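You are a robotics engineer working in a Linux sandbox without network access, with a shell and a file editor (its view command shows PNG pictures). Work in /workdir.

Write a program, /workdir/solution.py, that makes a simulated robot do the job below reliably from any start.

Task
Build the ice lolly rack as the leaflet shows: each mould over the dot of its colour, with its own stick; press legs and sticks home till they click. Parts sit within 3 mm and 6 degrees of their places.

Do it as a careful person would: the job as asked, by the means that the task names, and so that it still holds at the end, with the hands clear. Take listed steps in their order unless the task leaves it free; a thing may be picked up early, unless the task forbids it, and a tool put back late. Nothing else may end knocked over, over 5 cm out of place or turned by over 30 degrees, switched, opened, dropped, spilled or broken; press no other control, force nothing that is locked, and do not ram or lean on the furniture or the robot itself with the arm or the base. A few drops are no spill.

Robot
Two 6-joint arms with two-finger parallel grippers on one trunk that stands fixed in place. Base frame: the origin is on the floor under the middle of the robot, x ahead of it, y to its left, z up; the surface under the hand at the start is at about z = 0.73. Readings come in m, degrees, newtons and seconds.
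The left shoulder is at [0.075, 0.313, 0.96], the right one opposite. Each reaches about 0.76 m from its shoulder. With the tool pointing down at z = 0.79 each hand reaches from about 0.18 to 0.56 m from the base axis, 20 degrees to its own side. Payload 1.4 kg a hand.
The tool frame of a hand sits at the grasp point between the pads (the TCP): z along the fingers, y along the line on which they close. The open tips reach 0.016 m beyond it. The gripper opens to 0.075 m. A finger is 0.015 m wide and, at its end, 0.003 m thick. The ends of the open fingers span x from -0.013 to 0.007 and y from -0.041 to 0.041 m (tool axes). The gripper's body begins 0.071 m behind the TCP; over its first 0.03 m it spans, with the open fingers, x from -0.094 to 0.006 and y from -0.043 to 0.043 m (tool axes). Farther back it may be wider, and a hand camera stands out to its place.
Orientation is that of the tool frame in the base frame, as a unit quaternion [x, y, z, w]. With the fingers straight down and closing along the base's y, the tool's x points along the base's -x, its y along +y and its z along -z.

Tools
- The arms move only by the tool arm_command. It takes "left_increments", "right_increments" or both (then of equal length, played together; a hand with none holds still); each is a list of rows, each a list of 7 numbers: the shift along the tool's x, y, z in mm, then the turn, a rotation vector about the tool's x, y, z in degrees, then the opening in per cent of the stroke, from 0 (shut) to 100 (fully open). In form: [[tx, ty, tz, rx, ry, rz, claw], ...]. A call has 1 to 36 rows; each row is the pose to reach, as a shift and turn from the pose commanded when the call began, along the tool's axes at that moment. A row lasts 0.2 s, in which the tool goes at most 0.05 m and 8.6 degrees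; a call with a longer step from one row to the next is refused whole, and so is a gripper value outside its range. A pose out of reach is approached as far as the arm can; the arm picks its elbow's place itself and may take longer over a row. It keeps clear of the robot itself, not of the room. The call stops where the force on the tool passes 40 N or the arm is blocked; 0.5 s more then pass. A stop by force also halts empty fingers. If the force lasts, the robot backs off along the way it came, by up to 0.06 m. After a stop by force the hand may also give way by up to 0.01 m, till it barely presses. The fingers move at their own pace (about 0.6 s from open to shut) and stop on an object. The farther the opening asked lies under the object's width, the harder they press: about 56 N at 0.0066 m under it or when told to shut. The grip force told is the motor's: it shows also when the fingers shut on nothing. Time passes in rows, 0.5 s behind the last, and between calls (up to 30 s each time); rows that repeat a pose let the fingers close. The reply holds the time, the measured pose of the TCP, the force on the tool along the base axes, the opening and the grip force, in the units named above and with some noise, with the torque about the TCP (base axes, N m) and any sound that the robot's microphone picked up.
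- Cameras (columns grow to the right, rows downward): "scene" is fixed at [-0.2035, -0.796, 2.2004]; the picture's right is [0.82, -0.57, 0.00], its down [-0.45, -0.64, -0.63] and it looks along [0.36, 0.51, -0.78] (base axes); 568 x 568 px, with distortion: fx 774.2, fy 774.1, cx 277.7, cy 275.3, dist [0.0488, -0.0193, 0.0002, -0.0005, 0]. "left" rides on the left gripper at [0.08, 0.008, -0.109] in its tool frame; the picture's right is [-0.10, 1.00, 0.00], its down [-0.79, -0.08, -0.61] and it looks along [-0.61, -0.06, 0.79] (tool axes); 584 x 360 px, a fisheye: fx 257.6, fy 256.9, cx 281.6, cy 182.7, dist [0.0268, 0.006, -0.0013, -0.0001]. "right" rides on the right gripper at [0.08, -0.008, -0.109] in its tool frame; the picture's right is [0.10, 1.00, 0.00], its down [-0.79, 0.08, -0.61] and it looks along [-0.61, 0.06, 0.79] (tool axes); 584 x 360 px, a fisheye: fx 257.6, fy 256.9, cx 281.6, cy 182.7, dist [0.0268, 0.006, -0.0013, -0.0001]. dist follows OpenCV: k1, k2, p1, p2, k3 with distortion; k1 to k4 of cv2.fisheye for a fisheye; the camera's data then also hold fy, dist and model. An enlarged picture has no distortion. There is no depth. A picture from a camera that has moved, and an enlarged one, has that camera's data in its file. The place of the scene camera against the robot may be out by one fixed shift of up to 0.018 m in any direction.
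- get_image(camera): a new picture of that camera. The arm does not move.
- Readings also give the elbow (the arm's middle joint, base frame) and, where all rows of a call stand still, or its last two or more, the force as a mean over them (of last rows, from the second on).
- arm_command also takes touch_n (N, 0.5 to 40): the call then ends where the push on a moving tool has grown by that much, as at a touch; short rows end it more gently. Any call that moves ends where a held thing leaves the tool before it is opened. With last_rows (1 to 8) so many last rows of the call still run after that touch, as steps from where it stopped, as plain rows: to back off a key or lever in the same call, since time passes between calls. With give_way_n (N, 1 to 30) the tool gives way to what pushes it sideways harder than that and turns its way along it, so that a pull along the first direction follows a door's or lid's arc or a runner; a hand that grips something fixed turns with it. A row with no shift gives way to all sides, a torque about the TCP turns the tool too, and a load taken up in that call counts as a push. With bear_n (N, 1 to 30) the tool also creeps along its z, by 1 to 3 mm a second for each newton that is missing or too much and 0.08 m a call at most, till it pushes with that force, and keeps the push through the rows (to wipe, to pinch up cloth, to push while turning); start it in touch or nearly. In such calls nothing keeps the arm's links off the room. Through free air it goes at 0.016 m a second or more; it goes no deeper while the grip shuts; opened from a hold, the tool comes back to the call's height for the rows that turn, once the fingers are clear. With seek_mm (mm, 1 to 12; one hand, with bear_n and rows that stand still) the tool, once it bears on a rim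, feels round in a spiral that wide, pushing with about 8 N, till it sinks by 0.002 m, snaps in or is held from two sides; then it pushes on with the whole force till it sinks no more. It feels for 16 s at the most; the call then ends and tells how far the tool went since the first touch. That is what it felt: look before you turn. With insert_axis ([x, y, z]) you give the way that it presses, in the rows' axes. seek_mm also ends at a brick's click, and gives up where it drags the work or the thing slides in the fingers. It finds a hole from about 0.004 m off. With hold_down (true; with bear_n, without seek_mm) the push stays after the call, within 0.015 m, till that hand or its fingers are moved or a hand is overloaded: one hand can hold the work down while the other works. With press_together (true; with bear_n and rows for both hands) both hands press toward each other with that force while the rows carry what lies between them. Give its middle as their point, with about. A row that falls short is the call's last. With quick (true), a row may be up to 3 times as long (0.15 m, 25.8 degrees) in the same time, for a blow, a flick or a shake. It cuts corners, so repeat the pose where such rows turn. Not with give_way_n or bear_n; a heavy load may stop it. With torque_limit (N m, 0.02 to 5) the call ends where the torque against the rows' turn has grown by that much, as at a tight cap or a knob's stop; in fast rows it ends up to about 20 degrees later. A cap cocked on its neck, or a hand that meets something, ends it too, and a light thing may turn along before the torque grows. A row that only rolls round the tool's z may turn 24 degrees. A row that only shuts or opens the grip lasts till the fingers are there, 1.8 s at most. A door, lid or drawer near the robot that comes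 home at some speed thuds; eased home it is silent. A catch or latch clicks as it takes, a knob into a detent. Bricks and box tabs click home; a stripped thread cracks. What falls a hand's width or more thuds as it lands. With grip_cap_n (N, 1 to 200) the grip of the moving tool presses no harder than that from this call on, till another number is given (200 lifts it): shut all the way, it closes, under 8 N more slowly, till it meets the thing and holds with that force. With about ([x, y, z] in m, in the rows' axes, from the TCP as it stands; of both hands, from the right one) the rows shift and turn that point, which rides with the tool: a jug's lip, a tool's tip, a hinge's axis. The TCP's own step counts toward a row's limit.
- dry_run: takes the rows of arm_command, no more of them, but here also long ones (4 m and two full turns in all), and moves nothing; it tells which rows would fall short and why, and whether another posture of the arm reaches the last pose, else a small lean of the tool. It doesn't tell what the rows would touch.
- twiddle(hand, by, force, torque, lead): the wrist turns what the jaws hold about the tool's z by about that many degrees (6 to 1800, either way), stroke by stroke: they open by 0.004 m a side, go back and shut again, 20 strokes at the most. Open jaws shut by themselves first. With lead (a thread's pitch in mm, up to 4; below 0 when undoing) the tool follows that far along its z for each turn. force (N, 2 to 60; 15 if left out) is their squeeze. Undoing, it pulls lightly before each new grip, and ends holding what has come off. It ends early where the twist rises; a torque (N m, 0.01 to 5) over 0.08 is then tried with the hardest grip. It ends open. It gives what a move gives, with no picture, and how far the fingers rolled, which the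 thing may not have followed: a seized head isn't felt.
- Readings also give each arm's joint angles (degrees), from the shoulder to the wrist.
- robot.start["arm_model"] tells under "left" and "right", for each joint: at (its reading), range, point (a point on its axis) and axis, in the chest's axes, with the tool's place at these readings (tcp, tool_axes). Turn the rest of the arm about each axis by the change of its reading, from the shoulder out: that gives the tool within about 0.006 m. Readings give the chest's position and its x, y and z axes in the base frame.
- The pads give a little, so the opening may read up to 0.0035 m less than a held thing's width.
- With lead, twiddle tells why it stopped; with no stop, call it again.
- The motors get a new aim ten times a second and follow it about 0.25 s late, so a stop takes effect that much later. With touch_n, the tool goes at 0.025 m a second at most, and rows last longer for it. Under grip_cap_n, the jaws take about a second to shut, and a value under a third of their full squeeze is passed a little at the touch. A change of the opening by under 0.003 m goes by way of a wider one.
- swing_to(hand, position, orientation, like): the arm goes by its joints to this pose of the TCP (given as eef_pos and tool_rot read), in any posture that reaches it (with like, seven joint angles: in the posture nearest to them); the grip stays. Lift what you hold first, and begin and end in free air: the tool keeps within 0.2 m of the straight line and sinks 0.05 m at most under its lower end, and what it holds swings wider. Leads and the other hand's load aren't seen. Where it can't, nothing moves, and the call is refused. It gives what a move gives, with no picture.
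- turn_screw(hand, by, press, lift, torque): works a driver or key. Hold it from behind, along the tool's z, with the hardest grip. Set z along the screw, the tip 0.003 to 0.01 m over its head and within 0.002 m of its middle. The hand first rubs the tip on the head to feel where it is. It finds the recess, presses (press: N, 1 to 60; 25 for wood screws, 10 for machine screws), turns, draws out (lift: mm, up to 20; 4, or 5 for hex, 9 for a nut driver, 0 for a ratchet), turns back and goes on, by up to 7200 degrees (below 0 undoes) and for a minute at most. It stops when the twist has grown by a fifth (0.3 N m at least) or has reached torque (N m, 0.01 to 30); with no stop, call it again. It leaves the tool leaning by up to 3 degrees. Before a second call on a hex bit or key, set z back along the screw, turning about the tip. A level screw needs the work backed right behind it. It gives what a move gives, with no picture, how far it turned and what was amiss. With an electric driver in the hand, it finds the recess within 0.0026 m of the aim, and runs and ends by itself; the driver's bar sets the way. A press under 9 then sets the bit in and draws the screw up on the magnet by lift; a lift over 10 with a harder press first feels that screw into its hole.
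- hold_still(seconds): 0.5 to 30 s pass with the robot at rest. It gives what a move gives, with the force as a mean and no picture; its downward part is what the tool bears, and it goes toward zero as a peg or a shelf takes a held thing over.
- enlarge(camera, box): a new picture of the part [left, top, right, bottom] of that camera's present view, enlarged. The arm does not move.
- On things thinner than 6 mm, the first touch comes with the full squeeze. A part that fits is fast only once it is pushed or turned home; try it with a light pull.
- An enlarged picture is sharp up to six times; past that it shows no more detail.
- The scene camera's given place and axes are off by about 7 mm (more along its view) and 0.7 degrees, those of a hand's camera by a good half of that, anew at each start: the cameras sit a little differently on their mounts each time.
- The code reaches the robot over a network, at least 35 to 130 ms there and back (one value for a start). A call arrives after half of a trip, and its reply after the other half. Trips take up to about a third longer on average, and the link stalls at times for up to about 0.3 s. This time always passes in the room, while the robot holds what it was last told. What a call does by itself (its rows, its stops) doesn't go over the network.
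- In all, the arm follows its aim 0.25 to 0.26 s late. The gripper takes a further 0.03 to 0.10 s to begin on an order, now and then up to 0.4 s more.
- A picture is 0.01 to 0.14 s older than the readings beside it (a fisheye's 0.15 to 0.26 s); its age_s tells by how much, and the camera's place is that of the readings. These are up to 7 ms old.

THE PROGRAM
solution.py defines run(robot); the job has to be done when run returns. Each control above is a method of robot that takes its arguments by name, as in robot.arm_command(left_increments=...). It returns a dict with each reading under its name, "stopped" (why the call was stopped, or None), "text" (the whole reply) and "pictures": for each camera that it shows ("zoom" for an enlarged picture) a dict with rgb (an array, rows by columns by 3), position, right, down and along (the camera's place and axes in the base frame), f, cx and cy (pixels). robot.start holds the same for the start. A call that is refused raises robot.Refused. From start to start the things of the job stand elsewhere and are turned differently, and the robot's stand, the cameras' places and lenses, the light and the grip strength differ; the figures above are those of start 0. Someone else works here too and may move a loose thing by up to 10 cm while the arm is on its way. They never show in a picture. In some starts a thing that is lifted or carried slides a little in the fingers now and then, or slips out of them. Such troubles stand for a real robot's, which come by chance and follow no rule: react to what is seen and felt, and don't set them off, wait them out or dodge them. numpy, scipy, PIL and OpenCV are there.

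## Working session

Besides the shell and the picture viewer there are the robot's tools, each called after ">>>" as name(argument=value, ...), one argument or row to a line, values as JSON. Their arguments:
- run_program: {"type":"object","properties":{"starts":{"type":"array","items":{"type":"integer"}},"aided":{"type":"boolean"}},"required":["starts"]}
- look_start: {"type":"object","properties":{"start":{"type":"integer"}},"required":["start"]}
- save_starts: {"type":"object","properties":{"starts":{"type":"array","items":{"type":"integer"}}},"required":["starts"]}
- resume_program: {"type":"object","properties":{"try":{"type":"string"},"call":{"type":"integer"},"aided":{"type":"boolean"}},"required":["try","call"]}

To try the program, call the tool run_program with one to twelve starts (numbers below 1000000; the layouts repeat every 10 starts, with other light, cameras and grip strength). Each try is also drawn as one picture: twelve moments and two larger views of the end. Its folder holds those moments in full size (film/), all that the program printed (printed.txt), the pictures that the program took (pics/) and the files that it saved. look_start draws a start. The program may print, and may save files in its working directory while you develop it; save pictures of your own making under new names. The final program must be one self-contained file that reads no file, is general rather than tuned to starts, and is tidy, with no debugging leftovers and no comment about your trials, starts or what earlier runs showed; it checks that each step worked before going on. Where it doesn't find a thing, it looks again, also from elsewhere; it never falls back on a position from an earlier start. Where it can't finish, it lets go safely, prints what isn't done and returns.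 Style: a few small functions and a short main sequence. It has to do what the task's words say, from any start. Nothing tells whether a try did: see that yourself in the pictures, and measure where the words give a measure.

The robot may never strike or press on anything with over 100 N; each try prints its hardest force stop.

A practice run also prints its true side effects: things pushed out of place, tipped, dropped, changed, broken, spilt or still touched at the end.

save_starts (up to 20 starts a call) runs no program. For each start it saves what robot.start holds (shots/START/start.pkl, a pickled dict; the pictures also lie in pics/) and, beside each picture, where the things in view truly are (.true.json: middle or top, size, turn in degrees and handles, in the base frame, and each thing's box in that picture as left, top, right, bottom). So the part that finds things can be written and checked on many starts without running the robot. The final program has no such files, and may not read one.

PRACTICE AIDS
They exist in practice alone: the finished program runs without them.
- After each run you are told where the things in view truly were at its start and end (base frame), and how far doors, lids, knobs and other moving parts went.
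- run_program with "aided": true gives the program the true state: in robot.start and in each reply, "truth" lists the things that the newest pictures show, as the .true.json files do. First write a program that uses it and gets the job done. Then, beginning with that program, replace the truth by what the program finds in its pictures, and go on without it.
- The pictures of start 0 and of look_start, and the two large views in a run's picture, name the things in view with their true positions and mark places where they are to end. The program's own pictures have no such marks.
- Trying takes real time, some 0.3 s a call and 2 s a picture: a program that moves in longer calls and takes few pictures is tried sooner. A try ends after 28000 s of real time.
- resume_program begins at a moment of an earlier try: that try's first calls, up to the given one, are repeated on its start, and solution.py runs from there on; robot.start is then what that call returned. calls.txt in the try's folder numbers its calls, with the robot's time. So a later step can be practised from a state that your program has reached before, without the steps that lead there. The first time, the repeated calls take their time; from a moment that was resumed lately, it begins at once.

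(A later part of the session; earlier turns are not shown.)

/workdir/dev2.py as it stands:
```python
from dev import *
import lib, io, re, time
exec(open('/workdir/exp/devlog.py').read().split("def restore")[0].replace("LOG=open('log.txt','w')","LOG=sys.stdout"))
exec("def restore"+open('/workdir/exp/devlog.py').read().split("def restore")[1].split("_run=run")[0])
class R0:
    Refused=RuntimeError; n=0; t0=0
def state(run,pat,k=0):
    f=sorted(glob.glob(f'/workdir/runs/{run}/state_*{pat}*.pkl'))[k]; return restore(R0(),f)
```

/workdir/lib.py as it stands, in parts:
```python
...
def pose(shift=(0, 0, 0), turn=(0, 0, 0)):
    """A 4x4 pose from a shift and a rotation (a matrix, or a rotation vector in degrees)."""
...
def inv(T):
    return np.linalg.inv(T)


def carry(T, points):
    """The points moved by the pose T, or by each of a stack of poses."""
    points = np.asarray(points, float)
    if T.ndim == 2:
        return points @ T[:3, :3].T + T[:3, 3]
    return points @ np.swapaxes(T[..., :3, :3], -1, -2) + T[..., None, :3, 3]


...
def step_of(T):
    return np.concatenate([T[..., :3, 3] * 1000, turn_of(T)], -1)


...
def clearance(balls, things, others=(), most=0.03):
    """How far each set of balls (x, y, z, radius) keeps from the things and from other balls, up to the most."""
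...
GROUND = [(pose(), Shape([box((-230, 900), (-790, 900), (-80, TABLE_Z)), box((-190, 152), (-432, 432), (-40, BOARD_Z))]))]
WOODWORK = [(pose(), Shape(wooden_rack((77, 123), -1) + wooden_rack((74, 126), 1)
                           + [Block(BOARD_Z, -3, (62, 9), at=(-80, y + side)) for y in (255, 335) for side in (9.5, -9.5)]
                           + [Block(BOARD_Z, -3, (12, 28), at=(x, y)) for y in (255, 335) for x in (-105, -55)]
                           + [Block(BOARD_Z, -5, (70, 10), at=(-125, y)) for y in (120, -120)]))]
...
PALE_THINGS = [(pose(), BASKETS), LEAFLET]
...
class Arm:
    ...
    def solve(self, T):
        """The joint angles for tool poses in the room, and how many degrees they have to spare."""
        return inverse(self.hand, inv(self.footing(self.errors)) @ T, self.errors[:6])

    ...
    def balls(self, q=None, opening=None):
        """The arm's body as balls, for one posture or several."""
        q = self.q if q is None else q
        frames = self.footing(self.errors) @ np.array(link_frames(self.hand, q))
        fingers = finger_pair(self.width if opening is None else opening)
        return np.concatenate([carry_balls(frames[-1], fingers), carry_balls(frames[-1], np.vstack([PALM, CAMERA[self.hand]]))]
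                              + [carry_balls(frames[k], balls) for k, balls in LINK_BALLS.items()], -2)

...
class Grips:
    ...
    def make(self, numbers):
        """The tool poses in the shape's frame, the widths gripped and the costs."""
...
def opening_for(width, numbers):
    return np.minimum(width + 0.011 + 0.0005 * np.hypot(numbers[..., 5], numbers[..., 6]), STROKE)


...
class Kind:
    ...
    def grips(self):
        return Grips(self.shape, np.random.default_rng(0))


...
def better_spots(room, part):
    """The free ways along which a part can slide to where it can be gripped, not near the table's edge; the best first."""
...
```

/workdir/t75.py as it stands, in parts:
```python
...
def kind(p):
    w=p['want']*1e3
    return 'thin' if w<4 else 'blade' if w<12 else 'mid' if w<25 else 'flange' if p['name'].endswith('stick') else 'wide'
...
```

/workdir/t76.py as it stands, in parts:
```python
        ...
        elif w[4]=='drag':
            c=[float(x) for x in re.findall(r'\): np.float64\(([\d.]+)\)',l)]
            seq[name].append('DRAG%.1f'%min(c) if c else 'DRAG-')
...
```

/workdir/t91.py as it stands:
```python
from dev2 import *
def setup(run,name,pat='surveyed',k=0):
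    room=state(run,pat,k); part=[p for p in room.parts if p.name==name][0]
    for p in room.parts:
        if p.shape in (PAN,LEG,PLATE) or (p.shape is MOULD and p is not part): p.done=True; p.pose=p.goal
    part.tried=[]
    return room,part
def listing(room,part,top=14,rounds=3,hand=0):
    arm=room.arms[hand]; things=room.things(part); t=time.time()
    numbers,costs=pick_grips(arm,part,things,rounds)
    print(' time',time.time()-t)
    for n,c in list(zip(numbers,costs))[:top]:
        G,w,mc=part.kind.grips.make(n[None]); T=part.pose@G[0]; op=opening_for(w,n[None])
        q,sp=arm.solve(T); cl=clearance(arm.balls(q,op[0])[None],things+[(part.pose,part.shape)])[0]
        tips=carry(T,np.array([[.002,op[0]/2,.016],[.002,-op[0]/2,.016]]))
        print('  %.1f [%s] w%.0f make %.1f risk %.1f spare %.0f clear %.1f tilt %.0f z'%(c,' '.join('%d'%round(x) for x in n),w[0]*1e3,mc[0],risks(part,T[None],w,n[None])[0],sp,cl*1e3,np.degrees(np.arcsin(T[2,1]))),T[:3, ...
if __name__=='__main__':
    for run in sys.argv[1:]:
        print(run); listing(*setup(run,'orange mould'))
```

```bash
cd /workdir; r=029_start108; awk '/===== orange mould/{f=1} /===== (red|yellow|green|blue|purple)/{f=0} f' runs/$r/log.txt | cut -c1-170 | head -40; cat > t92.py <<'EOF'
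from dev2 import *
for run in ('029_start108','026_start98','025_start88','024_start78'):
  for pat in ('surveyed','done_purple*mould'):
    try: room=state(run,pat)
    except Exception as e: print(run,pat,e); continue
    for p in room.parts:
        if p.pose is not None and p.name=='orange mould': print(run,pat,p.name,step_of(p.pose).round(0),'x',p.pose[:3,0].round(2),'z-axis',p.pose[:3,2].round(2),p.score)
EOF
python3 t92.py; ls runs/029_start108/*.pkl | head -40
```

```text
#515 t876 r1545 c119 ===== orange mould 0 
#525 t899 r1572 c119 inspect 0.1067 [-5.24  4.36  5.79  2.12 -2.45  1.21] [069]
#525 t899 r1573 c120 inspect wider 0.02 0.7806 [070]
#525 t899 r1575 c122 TROUBLE neither hand can get at the orange mould 
#735 t1276 r2199 c165 ===== orange mould 1 
#745 t1297 r2225 c165 inspect 0.8028 [-1.46  0.88 -0.55  0.02  0.06  0.34] [119]
#745 t1297 r2232 c172 try left 9.096 [  1.     1.     9.3  -46.96 317.38 -16.01   3.68] 0 
#745 t1297 r2233 c173 try left 10.24 [  1.     1.     8.73   0.52 324.04  -0.93  20.19] 0 
#749 t1309 r2248 c174 pre-grasp 0.7016 [ 1.56  0.68  0.27  0.5   0.01 -0.2 ] [120]
#764 t1328 r2268 c174 gripped [-0.82  0.66  0.05 -0.    0.21  0.13] 0.0018 0.0485 
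#766 t1334 r2275 c174 TROUBLE the fingers have missed the orange mould 
#776 t1349 r2299 c176 find rack 0.7848 [121]
#776 t1349 r2299 c176 board [-1.19  2.77  0.    0.    0.    0.11] 
#776 t1349 r2299 c176 ===== orange mould 2 
#784 t1365 r2318 c177 inspect 0.076 [ 2.41 -3.95 -2.75  0.28 -1.27 -1.43] [122]
#784 t1365 r2319 c177 inspect wider 0.02 0.5561 [123]
#793 t1377 r2341 c179 inspect wider 0.13 0.7696 [124]
#793 t1377 r2344 c181 TROUBLE neither hand can get at the orange mould 
#793 t1377 r2344 c181 ===== orange mould 3 
#799 t1388 r2358 c181 inspect 0.8319 [-0.64 -1.75  2.19  1.82 -1.85  0.3 ] [125]
#799 t1388 r2362 c185 TROUBLE neither hand can get at the orange mould 
#799 t1388 r2362 c185 ===== orange mould 4 
#805 t1400 r2375 c185 inspect 0.777 [-0.03  0.92 -1.87 -0.04 -0.17 -0.56] [126]
#805 t1400 r2408 c214 spots [(array([35.,  0.,  0.]), 27.7), (array([24.75, 24.75,  0.  ]), 27.6), (array([ 0., 35.,  0.]), 29.2), (array([-24.75,  24.75,   0.  ]), 32.6)
#805 t1400 r2408 c214 TROUBLE neither hand can get at the orange mould 
#805 t1400 r2408 c214 ===== orange mould 5 
#811 t1436 r2440 c215 inspect 0.6824 [-0.21 -0.84  1.73 -1.07  1.75  0.28] [127]
#811 t1436 r2441 c215 inspect wider 0.02 0.6843 [128]
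#811 t1436 r2480 c246 spots [(array([35.,  0.,  0.]), 28.4), (array([24.75, 24.75,  0.  ]), 28.6), (array([ 0., 35.,  0.]), 30.0), (array([-24.75,  24.75,   0.  ]), 32.4)
#811 t1436 r2480 c246 TROUBLE neither hand can get at the orange mould 
#811 t1436 r2480 c246 ===== orange mould 6 
#818 t1477 r2517 c247 inspect 0.8006 [ 0.19 -0.17  0.16 -0.14 -0.06 -2.67] [129]
#818 t1477 r2548 c276 spots [(array([35.,  0.,  0.]), 29.5), (array([24.75, 24.75,  0.  ]), 30.2), (array([ 0., 35.,  0.]), 31.4), (array([-24.75,  24.75,   0.  ]), 34.8)
#818 t1477 r2548 c276 TROUBLE neither hand can get at the orange mould 
#818 t1477 r2548 c276 ===== orange mould 7 
#825 t1518 r2588 c277 inspect 0.7828 [-0.12  0.17 -1.36  1.01 -1.46  1.69] [130]
#825 t1518 r2623 c308 spots [(array([35.,  0.,  0.]), 28.6), (array([24.75, 24.75,  0.  ]), 28.8), (array([ 0., 35.,  0.]), 30.1), (array([-24.75,  24.75,   0.  ]), 34.6)
#825 t1518 r2623 c308 TROUBLE neither hand can get at the orange mould 
#825 t1518 r2623 c308 ===== orange mould 8 
#832 t1558 r2664 c308 inspect 0.7874 [ 0.3   0.31  0.17 -0.92  0.08  1.  ] [131]
029_start108 surveyed orange mould [ 244.  464.    3. -134.   38.  -65.] x [ 0.54 -0.6   0.59] z-axis [ 0.81  0.19 -0.55] 0.7152491298991932
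029_start108 done_purple*mould orange mould [258. 465. -16.  60.  76.  82.] x [-0.24  0.97  0.01] z-axis [0.97 0.24 0.07] 0.7806324110671936
026_start98 surveyed orange mould [256. 463. -12.  71.  90.  71.] x [-0.23  0.97 -0.  ] z-axis [ 0.95  0.22 -0.23] 0.6246228123114062
026_start98 done_purple*mould list index out of range
025_start88 surveyed orange mould [259. 464. -15.  56.  71.  85.] x [-0.24  0.97  0.  ] z-axis [0.96 0.24 0.16] 0.7004676034947036
025_start88 done_purple*mould orange mould [257. 464. -14.  60.  76.  82.] x [-0.24  0.97  0.01] z-axis [0.97 0.24 0.07] 0.7199646643109542
024_start78 surveyed orange mould [257. 464. -12.  71.  89.  72.] x [-0.23  0.97  0.01] z-axis [ 0.95  0.23 -0.21] 0.6743792325056434
024_start78 done_purple*mould orange mould [257. 464. -15.  59.  75.  82.] x [-0.24  0.97 -0.  ] z-axis [0.97 0.24 0.08] 0.7493188010899183
runs/029_start108/state_0146_surveyed.pkl
runs/029_start108/state_0223_held_pan.pkl
runs/029_start108/state_0231_above_pan.pkl
runs/029_start108/state_0252_done_pan.pkl
runs/029_start108/state_0271_held_leg.pkl
runs/029_start108/state_0278_above_leg.pkl
runs/029_start108/state_0292_held_leg.pkl
runs/029_start108/state_0301_above_leg.pkl
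runs/029_start108/state_0324_done_leg.pkl
runs/029_start108/state_0345_held_leg.pkl
runs/029_start108/state_0353_above_leg.pkl
runs/029_start108/state_0374_done_leg.pkl
runs/029_start108/state_0397_held_plate.pkl
runs/029_start108/state_0414_above_plate.pkl
runs/029_start108/state_0435_done_plate.pkl
runs/029_start108/state_0497_held_red_mould.pkl
runs/029_start108/state_0504_above_red_mould.pkl
runs/029_start108/state_0515_done_red_mould.pkl
runs/029_start108/state_0547_held_yellow_mould.pkl
runs/029_start108/state_0550_above_yellow_mould.pkl
runs/029_start108/state_0559_done_yellow_mould.pkl
runs/029_start108/state_0580_held_green_mould.pkl
runs/029_start108/state_0588_above_green_mould.pkl
runs/029_start108/state_0598_done_green_mould.pkl
runs/029_start108/state_0620_held_blue_mould.pkl
runs/029_start108/state_0637_above_blue_mould.pkl
runs/029_start108/state_0653_done_blue_mould.pkl
runs/029_start108/state_0675_held_purple_mould.pkl
runs/029_start108/state_0693_passed_purple_mould.pkl
runs/029_start108/state_0710_passed_purple_mould.pkl
runs/029_start108/state_0720_above_purple_mould.pkl
runs/029_start108/state_0735_done_purple_mould.pkl
runs/029_start108/state_0949_held_red_stick.pkl
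runs/029_start108/state_0958_passed_red_stick.pkl
runs/029_start108/state_0979_passed_red_stick.pkl
runs/029_start108/state_0985_above_red_stick.pkl
runs/029_start108/state_1010_done_red_stick.pkl
runs/029_start108/state_1030_held_yellow_stick.pkl
runs/029_start108/state_1046_passed_yellow_stick.pkl
runs/029_start108/state_1052_above_yellow_stick.pkl
```

```bash
cd /workdir; python3 mm.py 029_start108 70 119 120 121 124 125; cp v/a.jpg v/b.jpg; cat mm.py; cat exp/e12.py; cat exp/b70.py; cat exp/devlog.py; sed -n 1,60p src/a_geom.py | grep -n "JOINT_M\|SHOULDER"
```

```text
import sys,cv2,numpy as np
def mm(out,files,w=400,cols=4):
    ims=[]
    for f in files:
        i=cv2.imread(f); s=w/max(i.shape[:2]); i=cv2.resize(i,None,fx=s,fy=s,interpolation=cv2.INTER_AREA)
        i=np.pad(i,((0,w-i.shape[0]),(0,w-i.shape[1]),(0,0)))[:w,:w].copy(); cv2.putText(i,f.split('/')[-1],(3,14),0,.5,(0,0,255),1); ims.append(i)
    while len(ims)%cols: ims.append(ims[0]*0)
    cv2.imwrite(out,np.vstack([np.hstack(ims[k:k+cols]) for k in range(0,len(ims),cols)]))
if __name__=='__main__':
    run=sys.argv[1]; mm('v/a.jpg',['runs/%s/n%03d.jpg'%(run,int(k)) for k in sys.argv[2:]])
def run(robot):
    room=restore(Logged(robot),'/workdir/runs/026_start91/state_0145_surveyed.pkl')
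    try:
        for name,times in (('orange stick',1),('yellow stick',1),('red mould',1),('green mould',1)):
            part=[p for p in room.parts if p.name==name][0]
            note('=====',name,step_of(part.pose)); locate(room,part); note('at',step_of(part.pose)); part.failures=1 if name=='orange stick' else 8
            with going_on(room):
                shove(room,part); note('expected',step_of(part.pose))
                locate(room,part); note('at',step_of(part.pose),[round(float(pick_grips(a,part,room.things(part))[1].min(initial=99)),1) for a in room.arms])
                if name=='orange stick':
                    arm=fetch(room,part); put_down(arm)
    except Exception: traceback.print_exc(file=LOG); LOG.flush()
BUDGET[0]=95*60


import pickle, time, traceback, os, json
np.set_printoptions(precision=2,suppress=True,linewidth=170)
BUDGET=[9e9]; _N=[0]; _ROOM=[None]; LOG=open('log.txt','w')
def note(*a,view=None,draw=()):
    f=lambda x: '%.4g'%x if isinstance(x,float) else str(x)
    tag=''
    if view is not None:
        from PIL import Image
        im=view.rgb.copy()
        for T,s in [d for d in draw if d[0] is not None]:
            for p in outline(view,s,T)[1]: cv2.circle(im,tuple(np.rint(p*16).astype(int)),14,(255,0,255),-1,cv2.LINE_AA,4)
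        _N[0]+=1; tag='[%03d]'%_N[0]; Image.fromarray(im).save('n%03d.jpg'%_N[0],quality=88)
    r=_ROOM[0]; print('#%d t%.0f r%.0f c%.0f'%(r.robot.n,r.reply['t'],time.time()-r.robot.t0,time.process_time()) if r else '',*map(f,a),tag,file=LOG,flush=True)
class Logged:
    def __init__(self, robot):
        self._r=robot; self.start=robot.start; self.Refused=robot.Refused; self.n=0; self.t0=time.time(); self.f=open('replies.txt','w'); self.tf=open('truth.jsonl','w')
    def __getattr__(self,name):
        def f(**k):
            if time.time()-self.t0>BUDGET[0]: raise TimeoutError('budget')
            r=getattr(self._r,name)(**k); self.n+=1
            if name in('get_image','enlarge') and r.get('truth'): print(json.dumps([self.n,r['truth']],default=str),file=self.tf,flush=True)
            if 'heard' in r['text']: note('   HEARD',[l for l in r['text'].splitlines() if l.startswith('heard')])
            short={a:(b if not a.endswith('increments') else (len(b),b[-1])) for a,b in k.items()}
            print('##',self.n,name,short,'\n',r['text'] if name not in('get_image','enlarge') else '',file=self.f,flush=True)
            return r
        return f
def show(tag,arm):
    r=arm.room.reply
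    note('  ',tag,(offset(arm)*1e3).round(1),'h%.1f'%(height(arm)*1e3),turn_of(inv(arm.load.goal)@arm.tool@arm.in_hand).round(1),r[arm.hand+'_force'],'m%d'%arm.room.missing_clicks)
def dump(room,name):
    d=dict(robot_pose=room.robot_pose,clicks=(room.snaps,room.pops),reply={k:v for k,v in room.reply.items() if k!='pictures'},n=room.robot.n,
      arms=[dict({k:v for k,v in a.__dict__.items() if k not in('room','load')},load=room.parts.index(a.load) if a.load else None) for a in room.arms],
      parts=[{k:v for k,v in p.__dict__.items() if k not in('kind','shape','onto')} for p in room.parts])
    for a in d['arms']:
        v=copy.copy(a['fisheye']); v.smooth=v.depth=v.rgb=None; v.maps={}; a['fisheye']=v.__dict__
    pickle.dump(d,open('state_%04d_%s.pkl'%(room.robot.n,name.replace(' ','_')),'wb'))
def restore(robot,path):
    d=pickle.load(open(path,'rb'))
    room=Room.__new__(Room); room.robot=robot; room.reply={**d['reply']}; room.random=np.random.default_rng(0); room.snaps,room.pops=d['clicks'] if isinstance(d.get('clicks'),tuple) else (d.get('clicks',0),0); room.robot_pose=d['robot_pose']; robot.n=d['n']
    room.fixed=GROUND+WOODWORK+PALE_THINGS; room.arms=[]; room.steps=leaflet_steps(list(COLOURS)); room.parts=sum(room.steps,[])
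    if len(d['parts'])==16:
        for p,s in zip(room.parts[1:],d['parts']): p.pose,p.score=s['pose'],s['score']
    else:
        for p,s in zip(room.parts,d['parts']): p.__dict__.update(s)
    for s in d['arms']:
        a=Arm.__new__(Arm); a.__dict__.update(s); a.room=room; v=View.__new__(View); v.__dict__.update(s['fisheye']); a.fisheye=v; a.load=None if s['load'] is None else room.parts[s['load']]; room.arms.append(a); a.__dict__.setdefault('aim',tool_of(a.hand,room.reply)); a.__dict__.setdefault('in_hand',None); a.__dict__.setdefault('swivel',a.read[0])
    _ROOM[0]=room; room.place_stand()
    return room
_run=run; _init=Room.__init__
def _init2(self,robot): _init(self,robot); _ROOM[0]=self
Room.__init__=_init2
def run(robot):
    try: _run(Logged(robot))
    except Exception: traceback.print_exc(file=LOG); LOG.flush(); print('CRASH')
```

View /workdir/v/a.jpg

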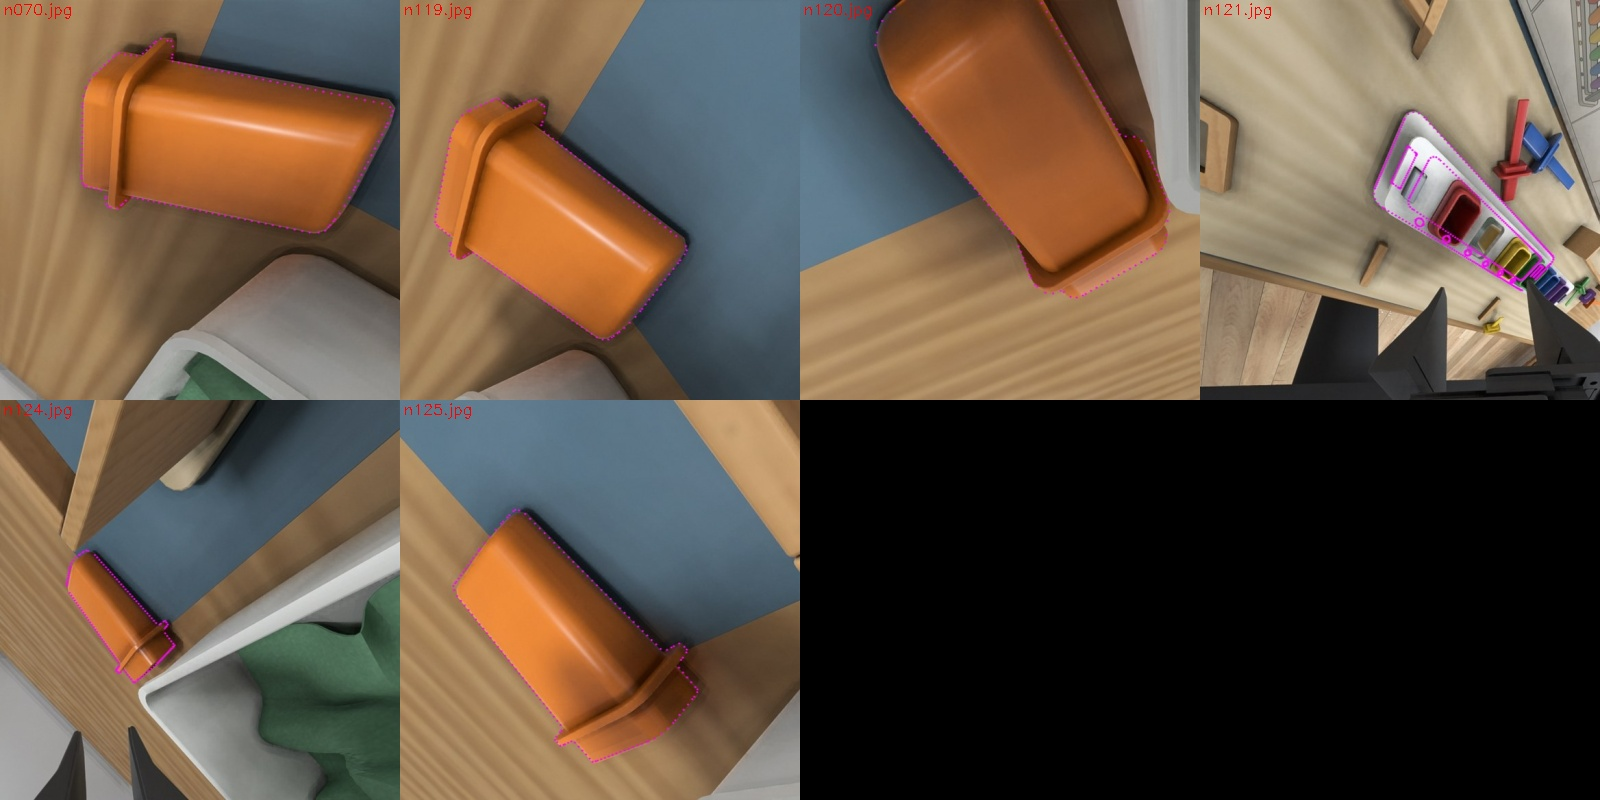

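```bash
cd /workdir; cat > t93.py <<'EOF'
from t91 import *
def limits(room,part,n):
    arm=room.arms[0]; n=np.array(n,float)
    G,w,mc=part.kind.grips.make(n[None]); T=part.pose@G[0]; op=opening_for(w,n[None])
    q,sp=arm.solve(T); B=arm.balls(q,op[0]); s=''
    for nm,th in [('ground',GROUND),('wood',WOODWORK),('pale',PALE_THINGS),('self',[(part.pose,part.shape)])]:
        c=clearance(B[:,None],th); s+=' %s %.1f %s'%(nm,c.min()*1e3,(carry(inv(T),B[c.argmin(),:3])*1e3).round(0))
    print(n,'make %.1f spare %.1f'%(mc[0],sp),s)
if __name__=='__main__':
  if sys.argv[1]=='a':
    room,part=setup('029_start108','orange mould','done_purple*mould')
    listing(room,part,14,5)
    for n in ([1,1,9,1,324,-1,20],[1,1,9,-47,317,-16,4],[1,1,0,-10,320,0,0],[1,1,0,-10,330,0,10],[1,1,0,10,310,0,0],[1,1,0,10,300,0,0],[1,1,0,-55,300,0,0],[1,1,0,-55,290,0,0]): limits(room,part,n)
    for fixed,nm in ((GROUND+WOODWORK,'no pale'),(GROUND+PALE_THINGS,'no wood')):
        room.fixed=fixed; print(nm); listing(room,part,4,2)
  else:
    room,part=setup('029_start108','orange mould','held_red_stick'); print(step_of(part.pose),part.pose[:3,2])
    listing(room,part,5,5)
    for fixed,nm in ((GROUND+WOODWORK,'no pale'),(GROUND+PALE_THINGS,'no wood'),(GROUND,'none')):
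        room.fixed=fixed; print(nm); listing(room,part,4,2)
    room,part=setup('029_start108','orange mould','done_purple*mould'); lib.note=print; better_spots(room,part)
EOF
export OMP_NUM_THREADS=1; python3 t93.py a > /tmp/a.txt 2>&1 & python3 t93.py b > /tmp/b.txt 2>&1; wait; cat /tmp/a.txt; sed 's/np.float64//g; s/array//g' /tmp/b.txt
```

```text
 time 4.284995794296265
  8.3 [1 1 11 -47 319 -18 9] w34 make 4.1 risk 4.5 spare 19 clear 1.3 tilt 18 z [ 0.66  0.48 -0.57] tips [12. -5.]
  8.3 [1 1 12 0 326 -5 22] w48 make 4.7 risk 3.0 spare 7 clear 1.8 tilt 21 z [ 0.81  0.3  -0.5 ] tips [21. -4.]
  12.7 [1 1 8 -49 317 -17 6] w34 make 1.9 risk 3.5 spare 19 clear 0.8 tilt 16 z [ 0.66  0.47 -0.59] tips [ 8. -7.]
  13.8 [1 1 5 -59 312 -20 -5] w34 make 1.3 risk 5.0 spare 12 clear -0.6 tilt 10 z [ 0.58  0.49 -0.65] tips [ 1. -8.]
  14.2 [1 1 9 0 324 0 21] w48 make 3.0 risk 2.6 spare 5 clear 0.9 tilt 18 z [ 0.82  0.22 -0.53] tips [16. -6.]
  14.2 [1 1 6 -59 312 -19 -2] w34 make 1.3 risk 4.7 spare 8 clear -0.9 tilt 12 z [ 0.58  0.49 -0.65] tips [ 3. -8.]
  15.2 [1 1 5 -39 318 -14 8] w36 make 0.9 risk 2.5 spare 16 clear -2.6 tilt 16 z [ 0.68  0.43 -0.59] tips [ 6. -9.]
  16.0 [1 1 2 -56 312 -18 -6] w34 make 1.0 risk 4.4 spare 8 clear -3.0 tilt 8 z [ 0.59  0.47 -0.66] tips [ -2. -11.]
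  16.2 [1 1 11 -12 321 -5 27] w38 make 4.6 risk 4.7 spare 4 clear 0.4 tilt 24 z [ 0.77  0.28 -0.57] tips [19. -7.]
  16.6 [1 1 10 -37 317 -17 7] w36 make 2.7 risk 3.7 spare 3 clear -1.8 tilt 16 z [ 0.65  0.46 -0.6 ] tips [11. -5.]
  16.9 [1 1 9 -13 320 -3 25] w38 make 3.8 risk 3.9 spare 1 clear -1.1 tilt 22 z [ 0.77  0.26 -0.59] tips [16. -7.]
  16.9 [1 1 10 -56 315 -17 -7] w34 make 3.5 risk 3.8 spare 24 clear -2.0 tilt 5 z [ 0.64  0.46 -0.62] tips [ 4. -1.]
  17.9 [1 1 10 -60 310 -8 11] w34 make 3.5 risk 1.4 spare 19 clear -2.7 tilt 14 z [ 0.64  0.3  -0.7 ] tips [ 7. -5.]
  18.0 [1 1 9 2 328 -4 24] w48 make 4.0 risk 3.7 spare 12 clear -2.1 tilt 23 z [ 0.84  0.29 -0.46] tips [20. -8.]
[  1.   1.   9.   1. 324.  -1.  20.] make 2.9 spare 3.3  ground 2.1 [  5. -36.  14.] wood 9.8 [  24.    3. -124.] pale 1.3 [ -4.  45. -41.] self 7.8 [  5. -36.  14.]
[  1.   1.   9. -47. 317. -16.   4.] make 1.9 spare 18.3  ground 2.3 [  88.    9. -121.] wood 1.9 [  47.    5. -124.] pale -0.6 [-20.  34. -22.] self 6.2 [  5. -29.  14.]
[  1.   1.   0. -10. 320.   0.   0.] make 0.2 spare 3.0  ground -12.1 [  88.    9. -121.] wood -12.0 [  88.    9. -121.] pale -18.9 [ -6.  37. -52.] self 3.0 [-3. 26. 14.]
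[  1.   1.   0. -10. 330.   0.  10.] make 0.3 spare 28.7  ground -25.8 [  88.    9. -121.] wood 0.4 [   1.    1. -124.] pale -20.4 [ -6.  40. -52.] self 2.3 [-3. 29. 14.]
[  1.   1.   0.  10. 310.   0.   0.] make 0.8 spare -50.8  ground 5.2 [ 40. -26. -21.] wood -8.9 [ 123.   15. -156.] pale -20.0 [ 33.  44. -66.] self 5.7 [ 32. -26. -21.]
[  1.   1.   0.  10. 300.   0.   0.] make 1.3 spare -84.8  ground 2.7 [ 79. -22. -34.] wood 1.5 [  71.   -1. -123.] pale -16.7 [ 54.  46. -70.] self 7.8 [ 69. -22. -37.]
[  1.   1.   0. -55. 300.   0.   0.] make 0.4 spare -29.3  ground -0.7 [ 26. -22.   1.] wood -0.1 [ 17.  -8. -88.] pale -10.2 [  4.  36. -54.] self 7.9 [ 15. -22.  -2.]
[  1.   1.   0. -55. 290.   0.   0.] make 0.3 spare -64.8  ground -11.1 [ 66. -17. -10.] wood -8.8 [ 56. -28. -77.] pale -8.6 [ 22.  39. -56.] self 30.0 [ 66.  32. -10.]
no pale
 time 1.7519094944000244
  1.6 [1 1 6 -50 315 5 5] w34 make 0.7 risk 0.4 spare 30 clear 5.5 tilt 1 z [ 0.75  0.1  -0.65] tips [-1. -2.]
  1.7 [1 1 6 -57 314 6 1] w34 make 0.7 risk 0.3 spare 33 clear 3.8 tilt -3 z [ 0.75  0.08 -0.66] tips [-4. -2.]
  1.9 [1 1 7 -38 317 6 5] w36 make 0.6 risk 0.5 spare 27 clear 4.7 tilt -0 z [ 0.78  0.09 -0.62] tips [-0. -0.]
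  2.0 [1 1 6 -57 311 6 1] w34 make 0.7 risk 0.3 spare 26 clear 3.5 tilt -3 z [ 0.71  0.07 -0.7 ] tips [-4. -2.]
no wood
 time 1.7086074352264404
  6.1 [1 1 7 -63 316 -11 4] w34 make 2.6 risk 1.1 spare 31 clear 1.0 tilt 11 z [ 0.68  0.38 -0.63] tips [ 4. -6.]
  8.1 [1 1 10 -54 313 -14 10] w34 make 3.8 risk 2.5 spare 15 clear 1.0 tilt 17 z [ 0.63  0.42 -0.65] tips [10. -6.]
  10.2 [1 1 10 3 325 -2 22] w48 make 4.6 risk 2.7 spare 4 clear 2.1 tilt 20 z [ 0.82  0.24 -0.51] tips [19. -5.]
  12.5 [1 1 6 -56 317 -12 7] w34 make 1.0 risk 1.4 spare 30 clear -0.2 tilt 13 z [ 0.69  0.39 -0.61] tips [ 4. -8.]
[ 243.27  463.54  -15.34    7.39 -118.37 -130.61] [-0.1   0.99  0.1 ]
 time 4.580676317214966
  27.9 [0 0 -9 -46 234 20 -6] w20 make 0.8 risk 3.6 spare 10 clear -15.9 tilt 68 z [ 0.82 -0.44 -0.37] tips [ 14. -24.]
  27.9 [0 0 -9 -47 234 19 -6] w20 make 0.8 risk 3.4 spare 10 clear -16.0 tilt 68 z [ 0.82 -0.44 -0.37] tips [ 14. -24.]
  28.0 [0 0 -14 10 255 23 -2] w30 make 1.2 risk 6.6 spare 15 clear -15.7 tilt 66 z [ 0.91 -0.11 -0.4 ] tips [ 25. -24.]
  28.3 [0 0 0 -28 231 25 -6] w22 make 1.2 risk 6.1 spare 3 clear -15.9 tilt 62 z [ 0.76 -0.45 -0.47] tips [ 17. -24.]
  28.3 [0 0 -7 -33 234 23 -6] w22 make 1.0 risk 5.8 spare 7 clear -16.0 tilt 64 z [ 0.8  -0.42 -0.43] tips [ 17. -25.]
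no pale
 time 1.5492384433746338
  22.0 [0 0 -16 20 234 16 -6] w22 make 0.8 risk 1.7 spare 8 clear -9.8 tilt 72 z [ 0.83 -0.46 -0.32] tips [ 22. -18.]
  22.3 [0 0 -16 19 228 16 -6] w22 make 0.8 risk 1.5 spare 4 clear -9.7 tilt 72 z [ 0.78 -0.53 -0.32] tips [ 22. -18.]
  22.4 [0 0 -28 20 237 18 -5] w22 make 0.9 risk 2.8 spare 8 clear -9.8 tilt 70 z [ 0.85 -0.4  -0.34] tips [ 22. -18.]
  22.4 [0 0 -24 25 239 17 -6] w22 make 1.5 risk 2.0 spare 12 clear -9.4 tilt 72 z [ 0.87 -0.37 -0.32] tips [ 23. -17.]
no wood
 time 1.5709936618804932
  26.3 [0 0 -14 -13 278 21 -5] w22 make 0.9 risk 4.9 spare 26 clear -14.1 tilt 71 z [ 0.91  0.26 -0.33] tips [ 20. -22.]
  26.3 [0 0 -17 -10 282 22 -6] w22 make 0.9 risk 5.0 spare 19 clear -13.8 tilt 71 z [ 0.89  0.32 -0.33] tips [ 20. -22.]
  26.6 [0 1 -5 -14 302 -21 4] w22 make 0.9 risk 4.8 spare 25 clear -14.7 tilt -71 z [ 0.74  0.61 -0.3 ] tips [-22.  19.]
  26.8 [0 1 -12 -18 301 -21 2] w22 make 0.8 risk 4.7 spare 23 clear -14.8 tilt -72 z [ 0.75  0.59 -0.3 ] tips [-23.  19.]
none
 time 1.5547363758087158
  22.7 [0 0 -1 14 233 17 -6] w22 make 0.8 risk 2.3 spare 8 clear -10.8 tilt 71 z [ 0.83 -0.46 -0.33] tips [ 21. -19.]
  22.7 [0 0 0 14 231 17 -5] w22 make 0.8 risk 2.1 spare 5 clear -10.7 tilt 70 z [ 0.81 -0.49 -0.33] tips [ 21. -19.]
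  22.9 [0 1 -14 18 275 -19 0] w22 make 1.0 risk 3.4 spare 32 clear -10.8 tilt -72 z [ 0.93  0.22 -0.3 ] tips [-19.  22.]
  22.9 [0 1 -15 20 281 -20 -1] w22 make 1.2 risk 3.8 spare 32 clear -10.7 tilt -72 z [ 0.9  0.3 -0.3] tips [-19.  23.]
spots [(([35.,  0.,  0.]), 17.5), (([24.75, 24.75,  0.  ]), 20.8), (([ 0., 35.,  0.]), 25.7), (([-35.,   0.,   0.]), 21.2), (([-24.75, -24.75,   0.  ]), 4.7), (([ -0., -35.,   0.]), 2.6), (([ 24.75, -24.75,   0.  ]), 3.8), (([70.,  0.,  0.]), 30.8), (([49.5, 49.5,  0. ]), 27.3), (([ 0., 70.,  0.]), 35.7), (([-70.,   0.,   0.]), 24.2), (([ -0., -70.,   0.]), 3.9), (([ 49.5, -49.5,   0. ]), 19.1)]
```

```bash
cd /workdir; cat t82.py rp.py; ls runs/029_start108/pics | tail -5; ls runs/029_start108/pics | wc -l; cat src/h_find.py
```

```text
from rp import *
r=Rec('029_start103'); room=r.room; arm=room.arms[0]
for n in (465,466,467,468,697,698,700,702,704,836,837,839):
    r.goto(n); T=arm.tool; B=arm.balls(); c=clearance(B[:,None],WOODWORK); k=c.argmin()
    w=arm.width; tips=[carry(T,(0,s*w/2,z))*1e3 for s in(1,-1) for z in (0.01,-0.04)]
    print(n,'tcp',T[:3,3]*1e3,'z',T[:3,2],'w%.0f'%(w*1e3),'wood %.1f'%(c[k]*1e3),(B[k,:3]*1e3).round(0),(carry(inv(T),B[k,:3])*1e3).round(0),'fingers',np.array(tips).round(0).tolist())
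ims=[]
for n in (454,690,829):
    v=r.view(n); im=v.rgb.copy()
    for s in WOODWORK[0][1].solids[4:8]:
        pass
    for x in (74,82,118,126):
        for z in (39,48):
            P=np.c_[np.full(130,x),np.linspace(164,427,130),np.full(130,z)]/1000
            for p in v.pixels(P):
                if np.abs(p).max()<3000: cv2.circle(im,tuple(np.rint(p).astype(int)),1,(255,0,255) if z==48 else (0,255,255),-1)
    cv2.imwrite('v/w%d.jpg'%n,im[...,::-1]); ims.append('v/w%d.jpg'%n)
from mm import mm; mm('v/a.jpg',ims,500,3)
"""views of a recorded run, rebuilt with the run's calibration"""
from dev2 import *
from t21 import parse
class Rec:
    def __init__(s,run):
        s.run=run; s.room=state(run,'surveyed'); s.R={d['n']:d for d in parse(f'/workdir/runs/{run}/replies.txt')}
        pics=[p for p in sorted(glob.glob(f'/workdir/runs/{run}/pics/*.png'),key=lambda p:int(os.path.basename(p).split('_')[0])) if not os.path.basename(p).startswith('000')]
        s.pics=dict(zip([n for n,d in s.R.items() if d['name'] in('get_image','enlarge')],pics))
    def goto(s,n):
        while 'left_eef_pos' not in s.R[n]: n-=1
        s.room.reply=s.R[n]
        for a in s.room.arms: a.aim=tool_of(a.hand,s.R[n]); a.swivel=a.read[0]
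    def arm(s,n): return s.room.arms[s.R[n]['args']['camera']=='right']
    def view(s,n): s.goto(n); return s.arm(n).view_of(loadpic(s.pics[n]))
975_zoom.png
978_zoom.json
978_zoom.png
997_zoom.json
997_zoom.png
496


# ---------------------------------------------------------------- finding the parts

def attitudes(tilts, rolls, step):
    return np.array([spin(2, yaw) @ spin(0, tilt) @ spin(2, roll) for tilt in tilts
                     for roll in (rolls if tilt % 180 else [0]) for yaw in range(0, 360 if tilt % 180 else 180, step)])


LYING_FLAT = attitudes([0], [0], 3)
ANY_WAY_UP = attitudes((0, 18, 65, 85, 104, 122, 180), (0, 45, 90, 135), 15)
TABLE_LOW, TABLE_HIGH = np.array([-0.21, -0.74, -0.022]), np.array([0.32, 0.475, 0.04])


def showing(views, point, within=0.6):
    """The pictures that have a point in them, nearest first."""
    views = [view for view in views if (np.abs(view.pixels(point) / view.size - 0.5) < 0.55).all()
             and length(point - view.T[:3, 3]) < within]
    return sorted(views, key=lambda view: length(point - view.T[:3, 3]))


def recognise(room, part, views, low=TABLE_LOW, high=TABLE_HIGH):
    """The best match for a part that rests on something inside a box."""
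    shape, things, best = part.shape, room.things(part), Match(None, 0.0)
    pale = [] if part.look in COLOURS else PALE_THINGS
    alike = [(other.pose, other.shape) for other in room.parts
             if other is not part and other.pose is not None and (pale or other.look == part.look)]
    blotted = [view.without(alike + pale).without(things[len(GROUND):], part.look) for view in views]
    for spot in [None] if shape.rim else hot_spots(part.look, blotted, low, high, 6):
        if shape.rim:
            starts = guesses(shape, part.look, blotted, LYING_FLAT, (*low[:2], -0.017), (*high[:2], -0.003), 6, things, 0.007)
        else:
            corners = (*spot[:2] - 0.03, low[2]), (*spot[:2] + 0.03, high[2])
            starts = guesses(shape, part.look, showing(blotted, spot), ANY_WAY_UP, *corners, 9, things)
        for T in starts:
            match = fit(shape, part.look, T, showing(views, carry(T, shape.middle))[:7], [10, 10, 10, 12, 12, 12], 0.008, things)
            hover, mistakable = (clearance(carry_balls(match.pose[None], shape.balls), near)[0] for near in (things, pale))
            best = better(best, match._replace(score=match.score * ramp(abs(hover), 0.02, 0.006) * ramp(mistakable, -0.02, 0.02)))
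        if best.score > 0.62:
            break
    return best


def refit(room, part, views, spread):
    """The best match near the pose that the part is thought to have. A leg may be the other way up."""
    match = fit(part.shape, part.look, part.pose, views, [spread] * 6, 0.006, room.things(part))
    if part.shape is LEG:
        flipped = fit(LEG, part.look, match.pose @ pose((0, 0, 0.07), (180, 0, 0)), views, [spread] * 6, 0.006, room.things(part))
        return flipped if flipped.score > match.score + 0.05 else match
    return match


def find_parts(room, views, high=TABLE_HIGH):
    """Find in pictures of the whole table each loose part that is not where it was."""
    loose = sorted((part for part in room.parts if not part.done), key=lambda part: (part.look not in COLOURS, -part.shape.radius))
    for part in loose:
        if part.pose is not None and refit(room, part, showing(views, carry(part.pose, part.shape.middle))[:7], 4).score < 0.45:
            part.pose, part.score = None, 0.0
    for least in (0.45, 0.25):
        for part in loose:
            if part.score < 0.65:
                T, part.score, *_ = recognise(room, part, views, high=high)
                part.pose = T if part.score > least else None


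def widened(points, by):
    return points + by * unit(points - points.mean(0))


def close_views(arm, points, but=None, margin=0.02, steepness=0.5, taken=()):
    """Enlarged pictures of some points, one by one, from directions that differ from each other and from those taken."""
    middle, things, other = (points.min(0) + points.max(0)) / 2, arm.room.things(but), arm.other.balls()
    size = length(points - middle).max()
    lookouts = arm.lookouts(middle, (0.15 + 0.6 * size, 0.27 + 0.6 * size), margin, steepness, max(0.6 - 3 * size, 0))
    q, eyes = (column[:200] for column in lookouts)
    sights, marks = unit(eyes - middle), points[thinned(points, size / 3)] + 0.003 * Z
    cost = np.array([4 * (hidden(things, eye, marks, 0) | shaded(other, eye, marks)).mean() for eye in eyes])
    cost += 3 * (sights[:, 2] - 0.72) ** 2 + 3 * length(eyes - middle) + 0.4 * ramp(q[:, 2], 50, 30)
    used = [unit(view.T[:3, 3] - middle) for view in taken]
    for _ in range(8 if len(q) else 0):
        k = np.argmin(cost + length(q - arm.q) / 300 + sum(2 * (sights @ sight) ** 4 for sight in used))
        cost[k] += 3
        with contextlib.suppress(Trouble):
            arm.travel(q[k])
            used.append(sights[k])
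            yield arm.look(widened(points, 0.015))


def nearer_arm(room, point):
    """The arm on the side of a point, with the other one out of its way and its fingers out of its sight."""
    arm = room.arms[int(carry(inv(room.robot_pose), point)[1] < 0)]
    arm.other.park()
    if arm.opening > 0.03:
        arm.set_opening(0.02)
    return arm


def inspect(room, part):
    """Look at a part from close by, and round there if it isn't where it was. Tells if it was found."""
    shape, middle = part.shape, carry(part.pose, part.shape.middle)
    arm = nearer_arm(room, middle)
    views = list(islice(close_views(arm, shape.points(part.pose), part), 2))
    match = refit(room, part, views, 7)
    note("inspect", match.score, step_of(inv(part.pose) @ match.pose), view=views[0] if views else None, draw=[(match.pose, shape)])
    for reach, enough in ((0.02, 0.75), (0.13, 0.66)):
        if match.score < enough and views:
            if reach > 0.1:
                views += islice(close_views(arm, middle + 0.11 * np.c_[OCTAGON, np.zeros(8)], part), 3)
            low, high = np.maximum(middle - reach, TABLE_LOW), middle + (reach, reach, 0.03)
            match = better(match, recognise(room, part, views, low, high))
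            note("inspect wider", reach, match.score, view=views[-1], draw=[(match.pose, shape)])
    part.pose, part.score = match[:2] if match.score > (0.5 if part.look in COLOURS else 0.66) else (None, 0.0)
    return part.pose is not None


def locate(room, part):
    """Make sure where a loose part is, looking over the whole table if need be."""
    if part.pose is None or not inspect(room, part):
        find_parts(room, survey(room.arms[0]) + survey(room.arms[1]), TABLE_HIGH + 0.07 * Z)
        if part.pose is None or not inspect(room, part):
            part.failures += 2
            raise Trouble(f"the {part.name} is not to be seen")


def find_rack(arm):
    """Look for the rack round the place where it was."""
    room, base = arm.room, arm.room.parts[0]
    views = list(islice(close_views(arm, BASE.points(base.pose, 0.08), base, steepness=0.7), 3))
    middle, reach, best = carry(base.pose, BASE.middle), (0.11, 0.11, 0), Match(None, 0.0)
    turns = spin(2, turn_of(base.pose)[2] + np.arange(-45, 46, 3))
    for T in [base.pose] + guesses(BASE, "white", views, turns, middle - reach, middle + reach, 12) if views else []:
        on_it = [(T @ part.seat, part.shape) for part in room.parts[1:] if part.done]
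        best = better(best, fit(BASE, "white", T, views, [20, 20, 1, 0.2, 0.2, 6], 0.012, on_it))
    note("find rack", best.score, view=views[0] if views else None, draw=[(best.pose, BASE)] if best.score else [])
    if best.score > 0.5:
        room.move_rack(best.pose @ inv(base.pose))


def find_board(room):
    """See if the board has been dragged, going by the rack that stands on it."""
    arm, before = min(room.arms, key=lambda arm: bool(arm.load)), room.parts[0].pose
    arm.other.park()
    find_rack(arm)
    change = room.parts[0].pose @ inv(before)
    change, corners = shifted(change, -change[2, 3] * Z), WOODWORK[0][1].corners
    note("board", step_of(change))
    if length(carry(change, corners) - corners).max() > 0.006:
        room.move_board(change)


def sight_seat(room, onto, views):
    """Measure where a part of the rack is, and shift the pictures so that they agree on it. Tells if it is there."""
    starts = [onto.pose @ pose((x, y, -room.parts[0].pose[2, 3])) for x, y in [(0, 0), *(0.009 * OCTAGON)]]
    spread = [4, 4, 1, 0.05, 0.05, 0.5 if onto.shape.rim else 0.05]
    match = best_fit(onto.shape, onto.look, starts, views, spread, room.things(onto), (0.006,), 0.6)
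    for view in views: note("onto", match.score, step_of(inv(onto.pose) @ match.pose), np.ravel(match.shifts), view=view, draw=[(match.pose, onto.shape)])
    if match.score > 0.4:
        room.move_rack(match.pose @ inv(onto.pose))
        for view, shift in zip(views, match.shifts):
            view.centre = view.centre + shift
    return match.score > 0.4
```

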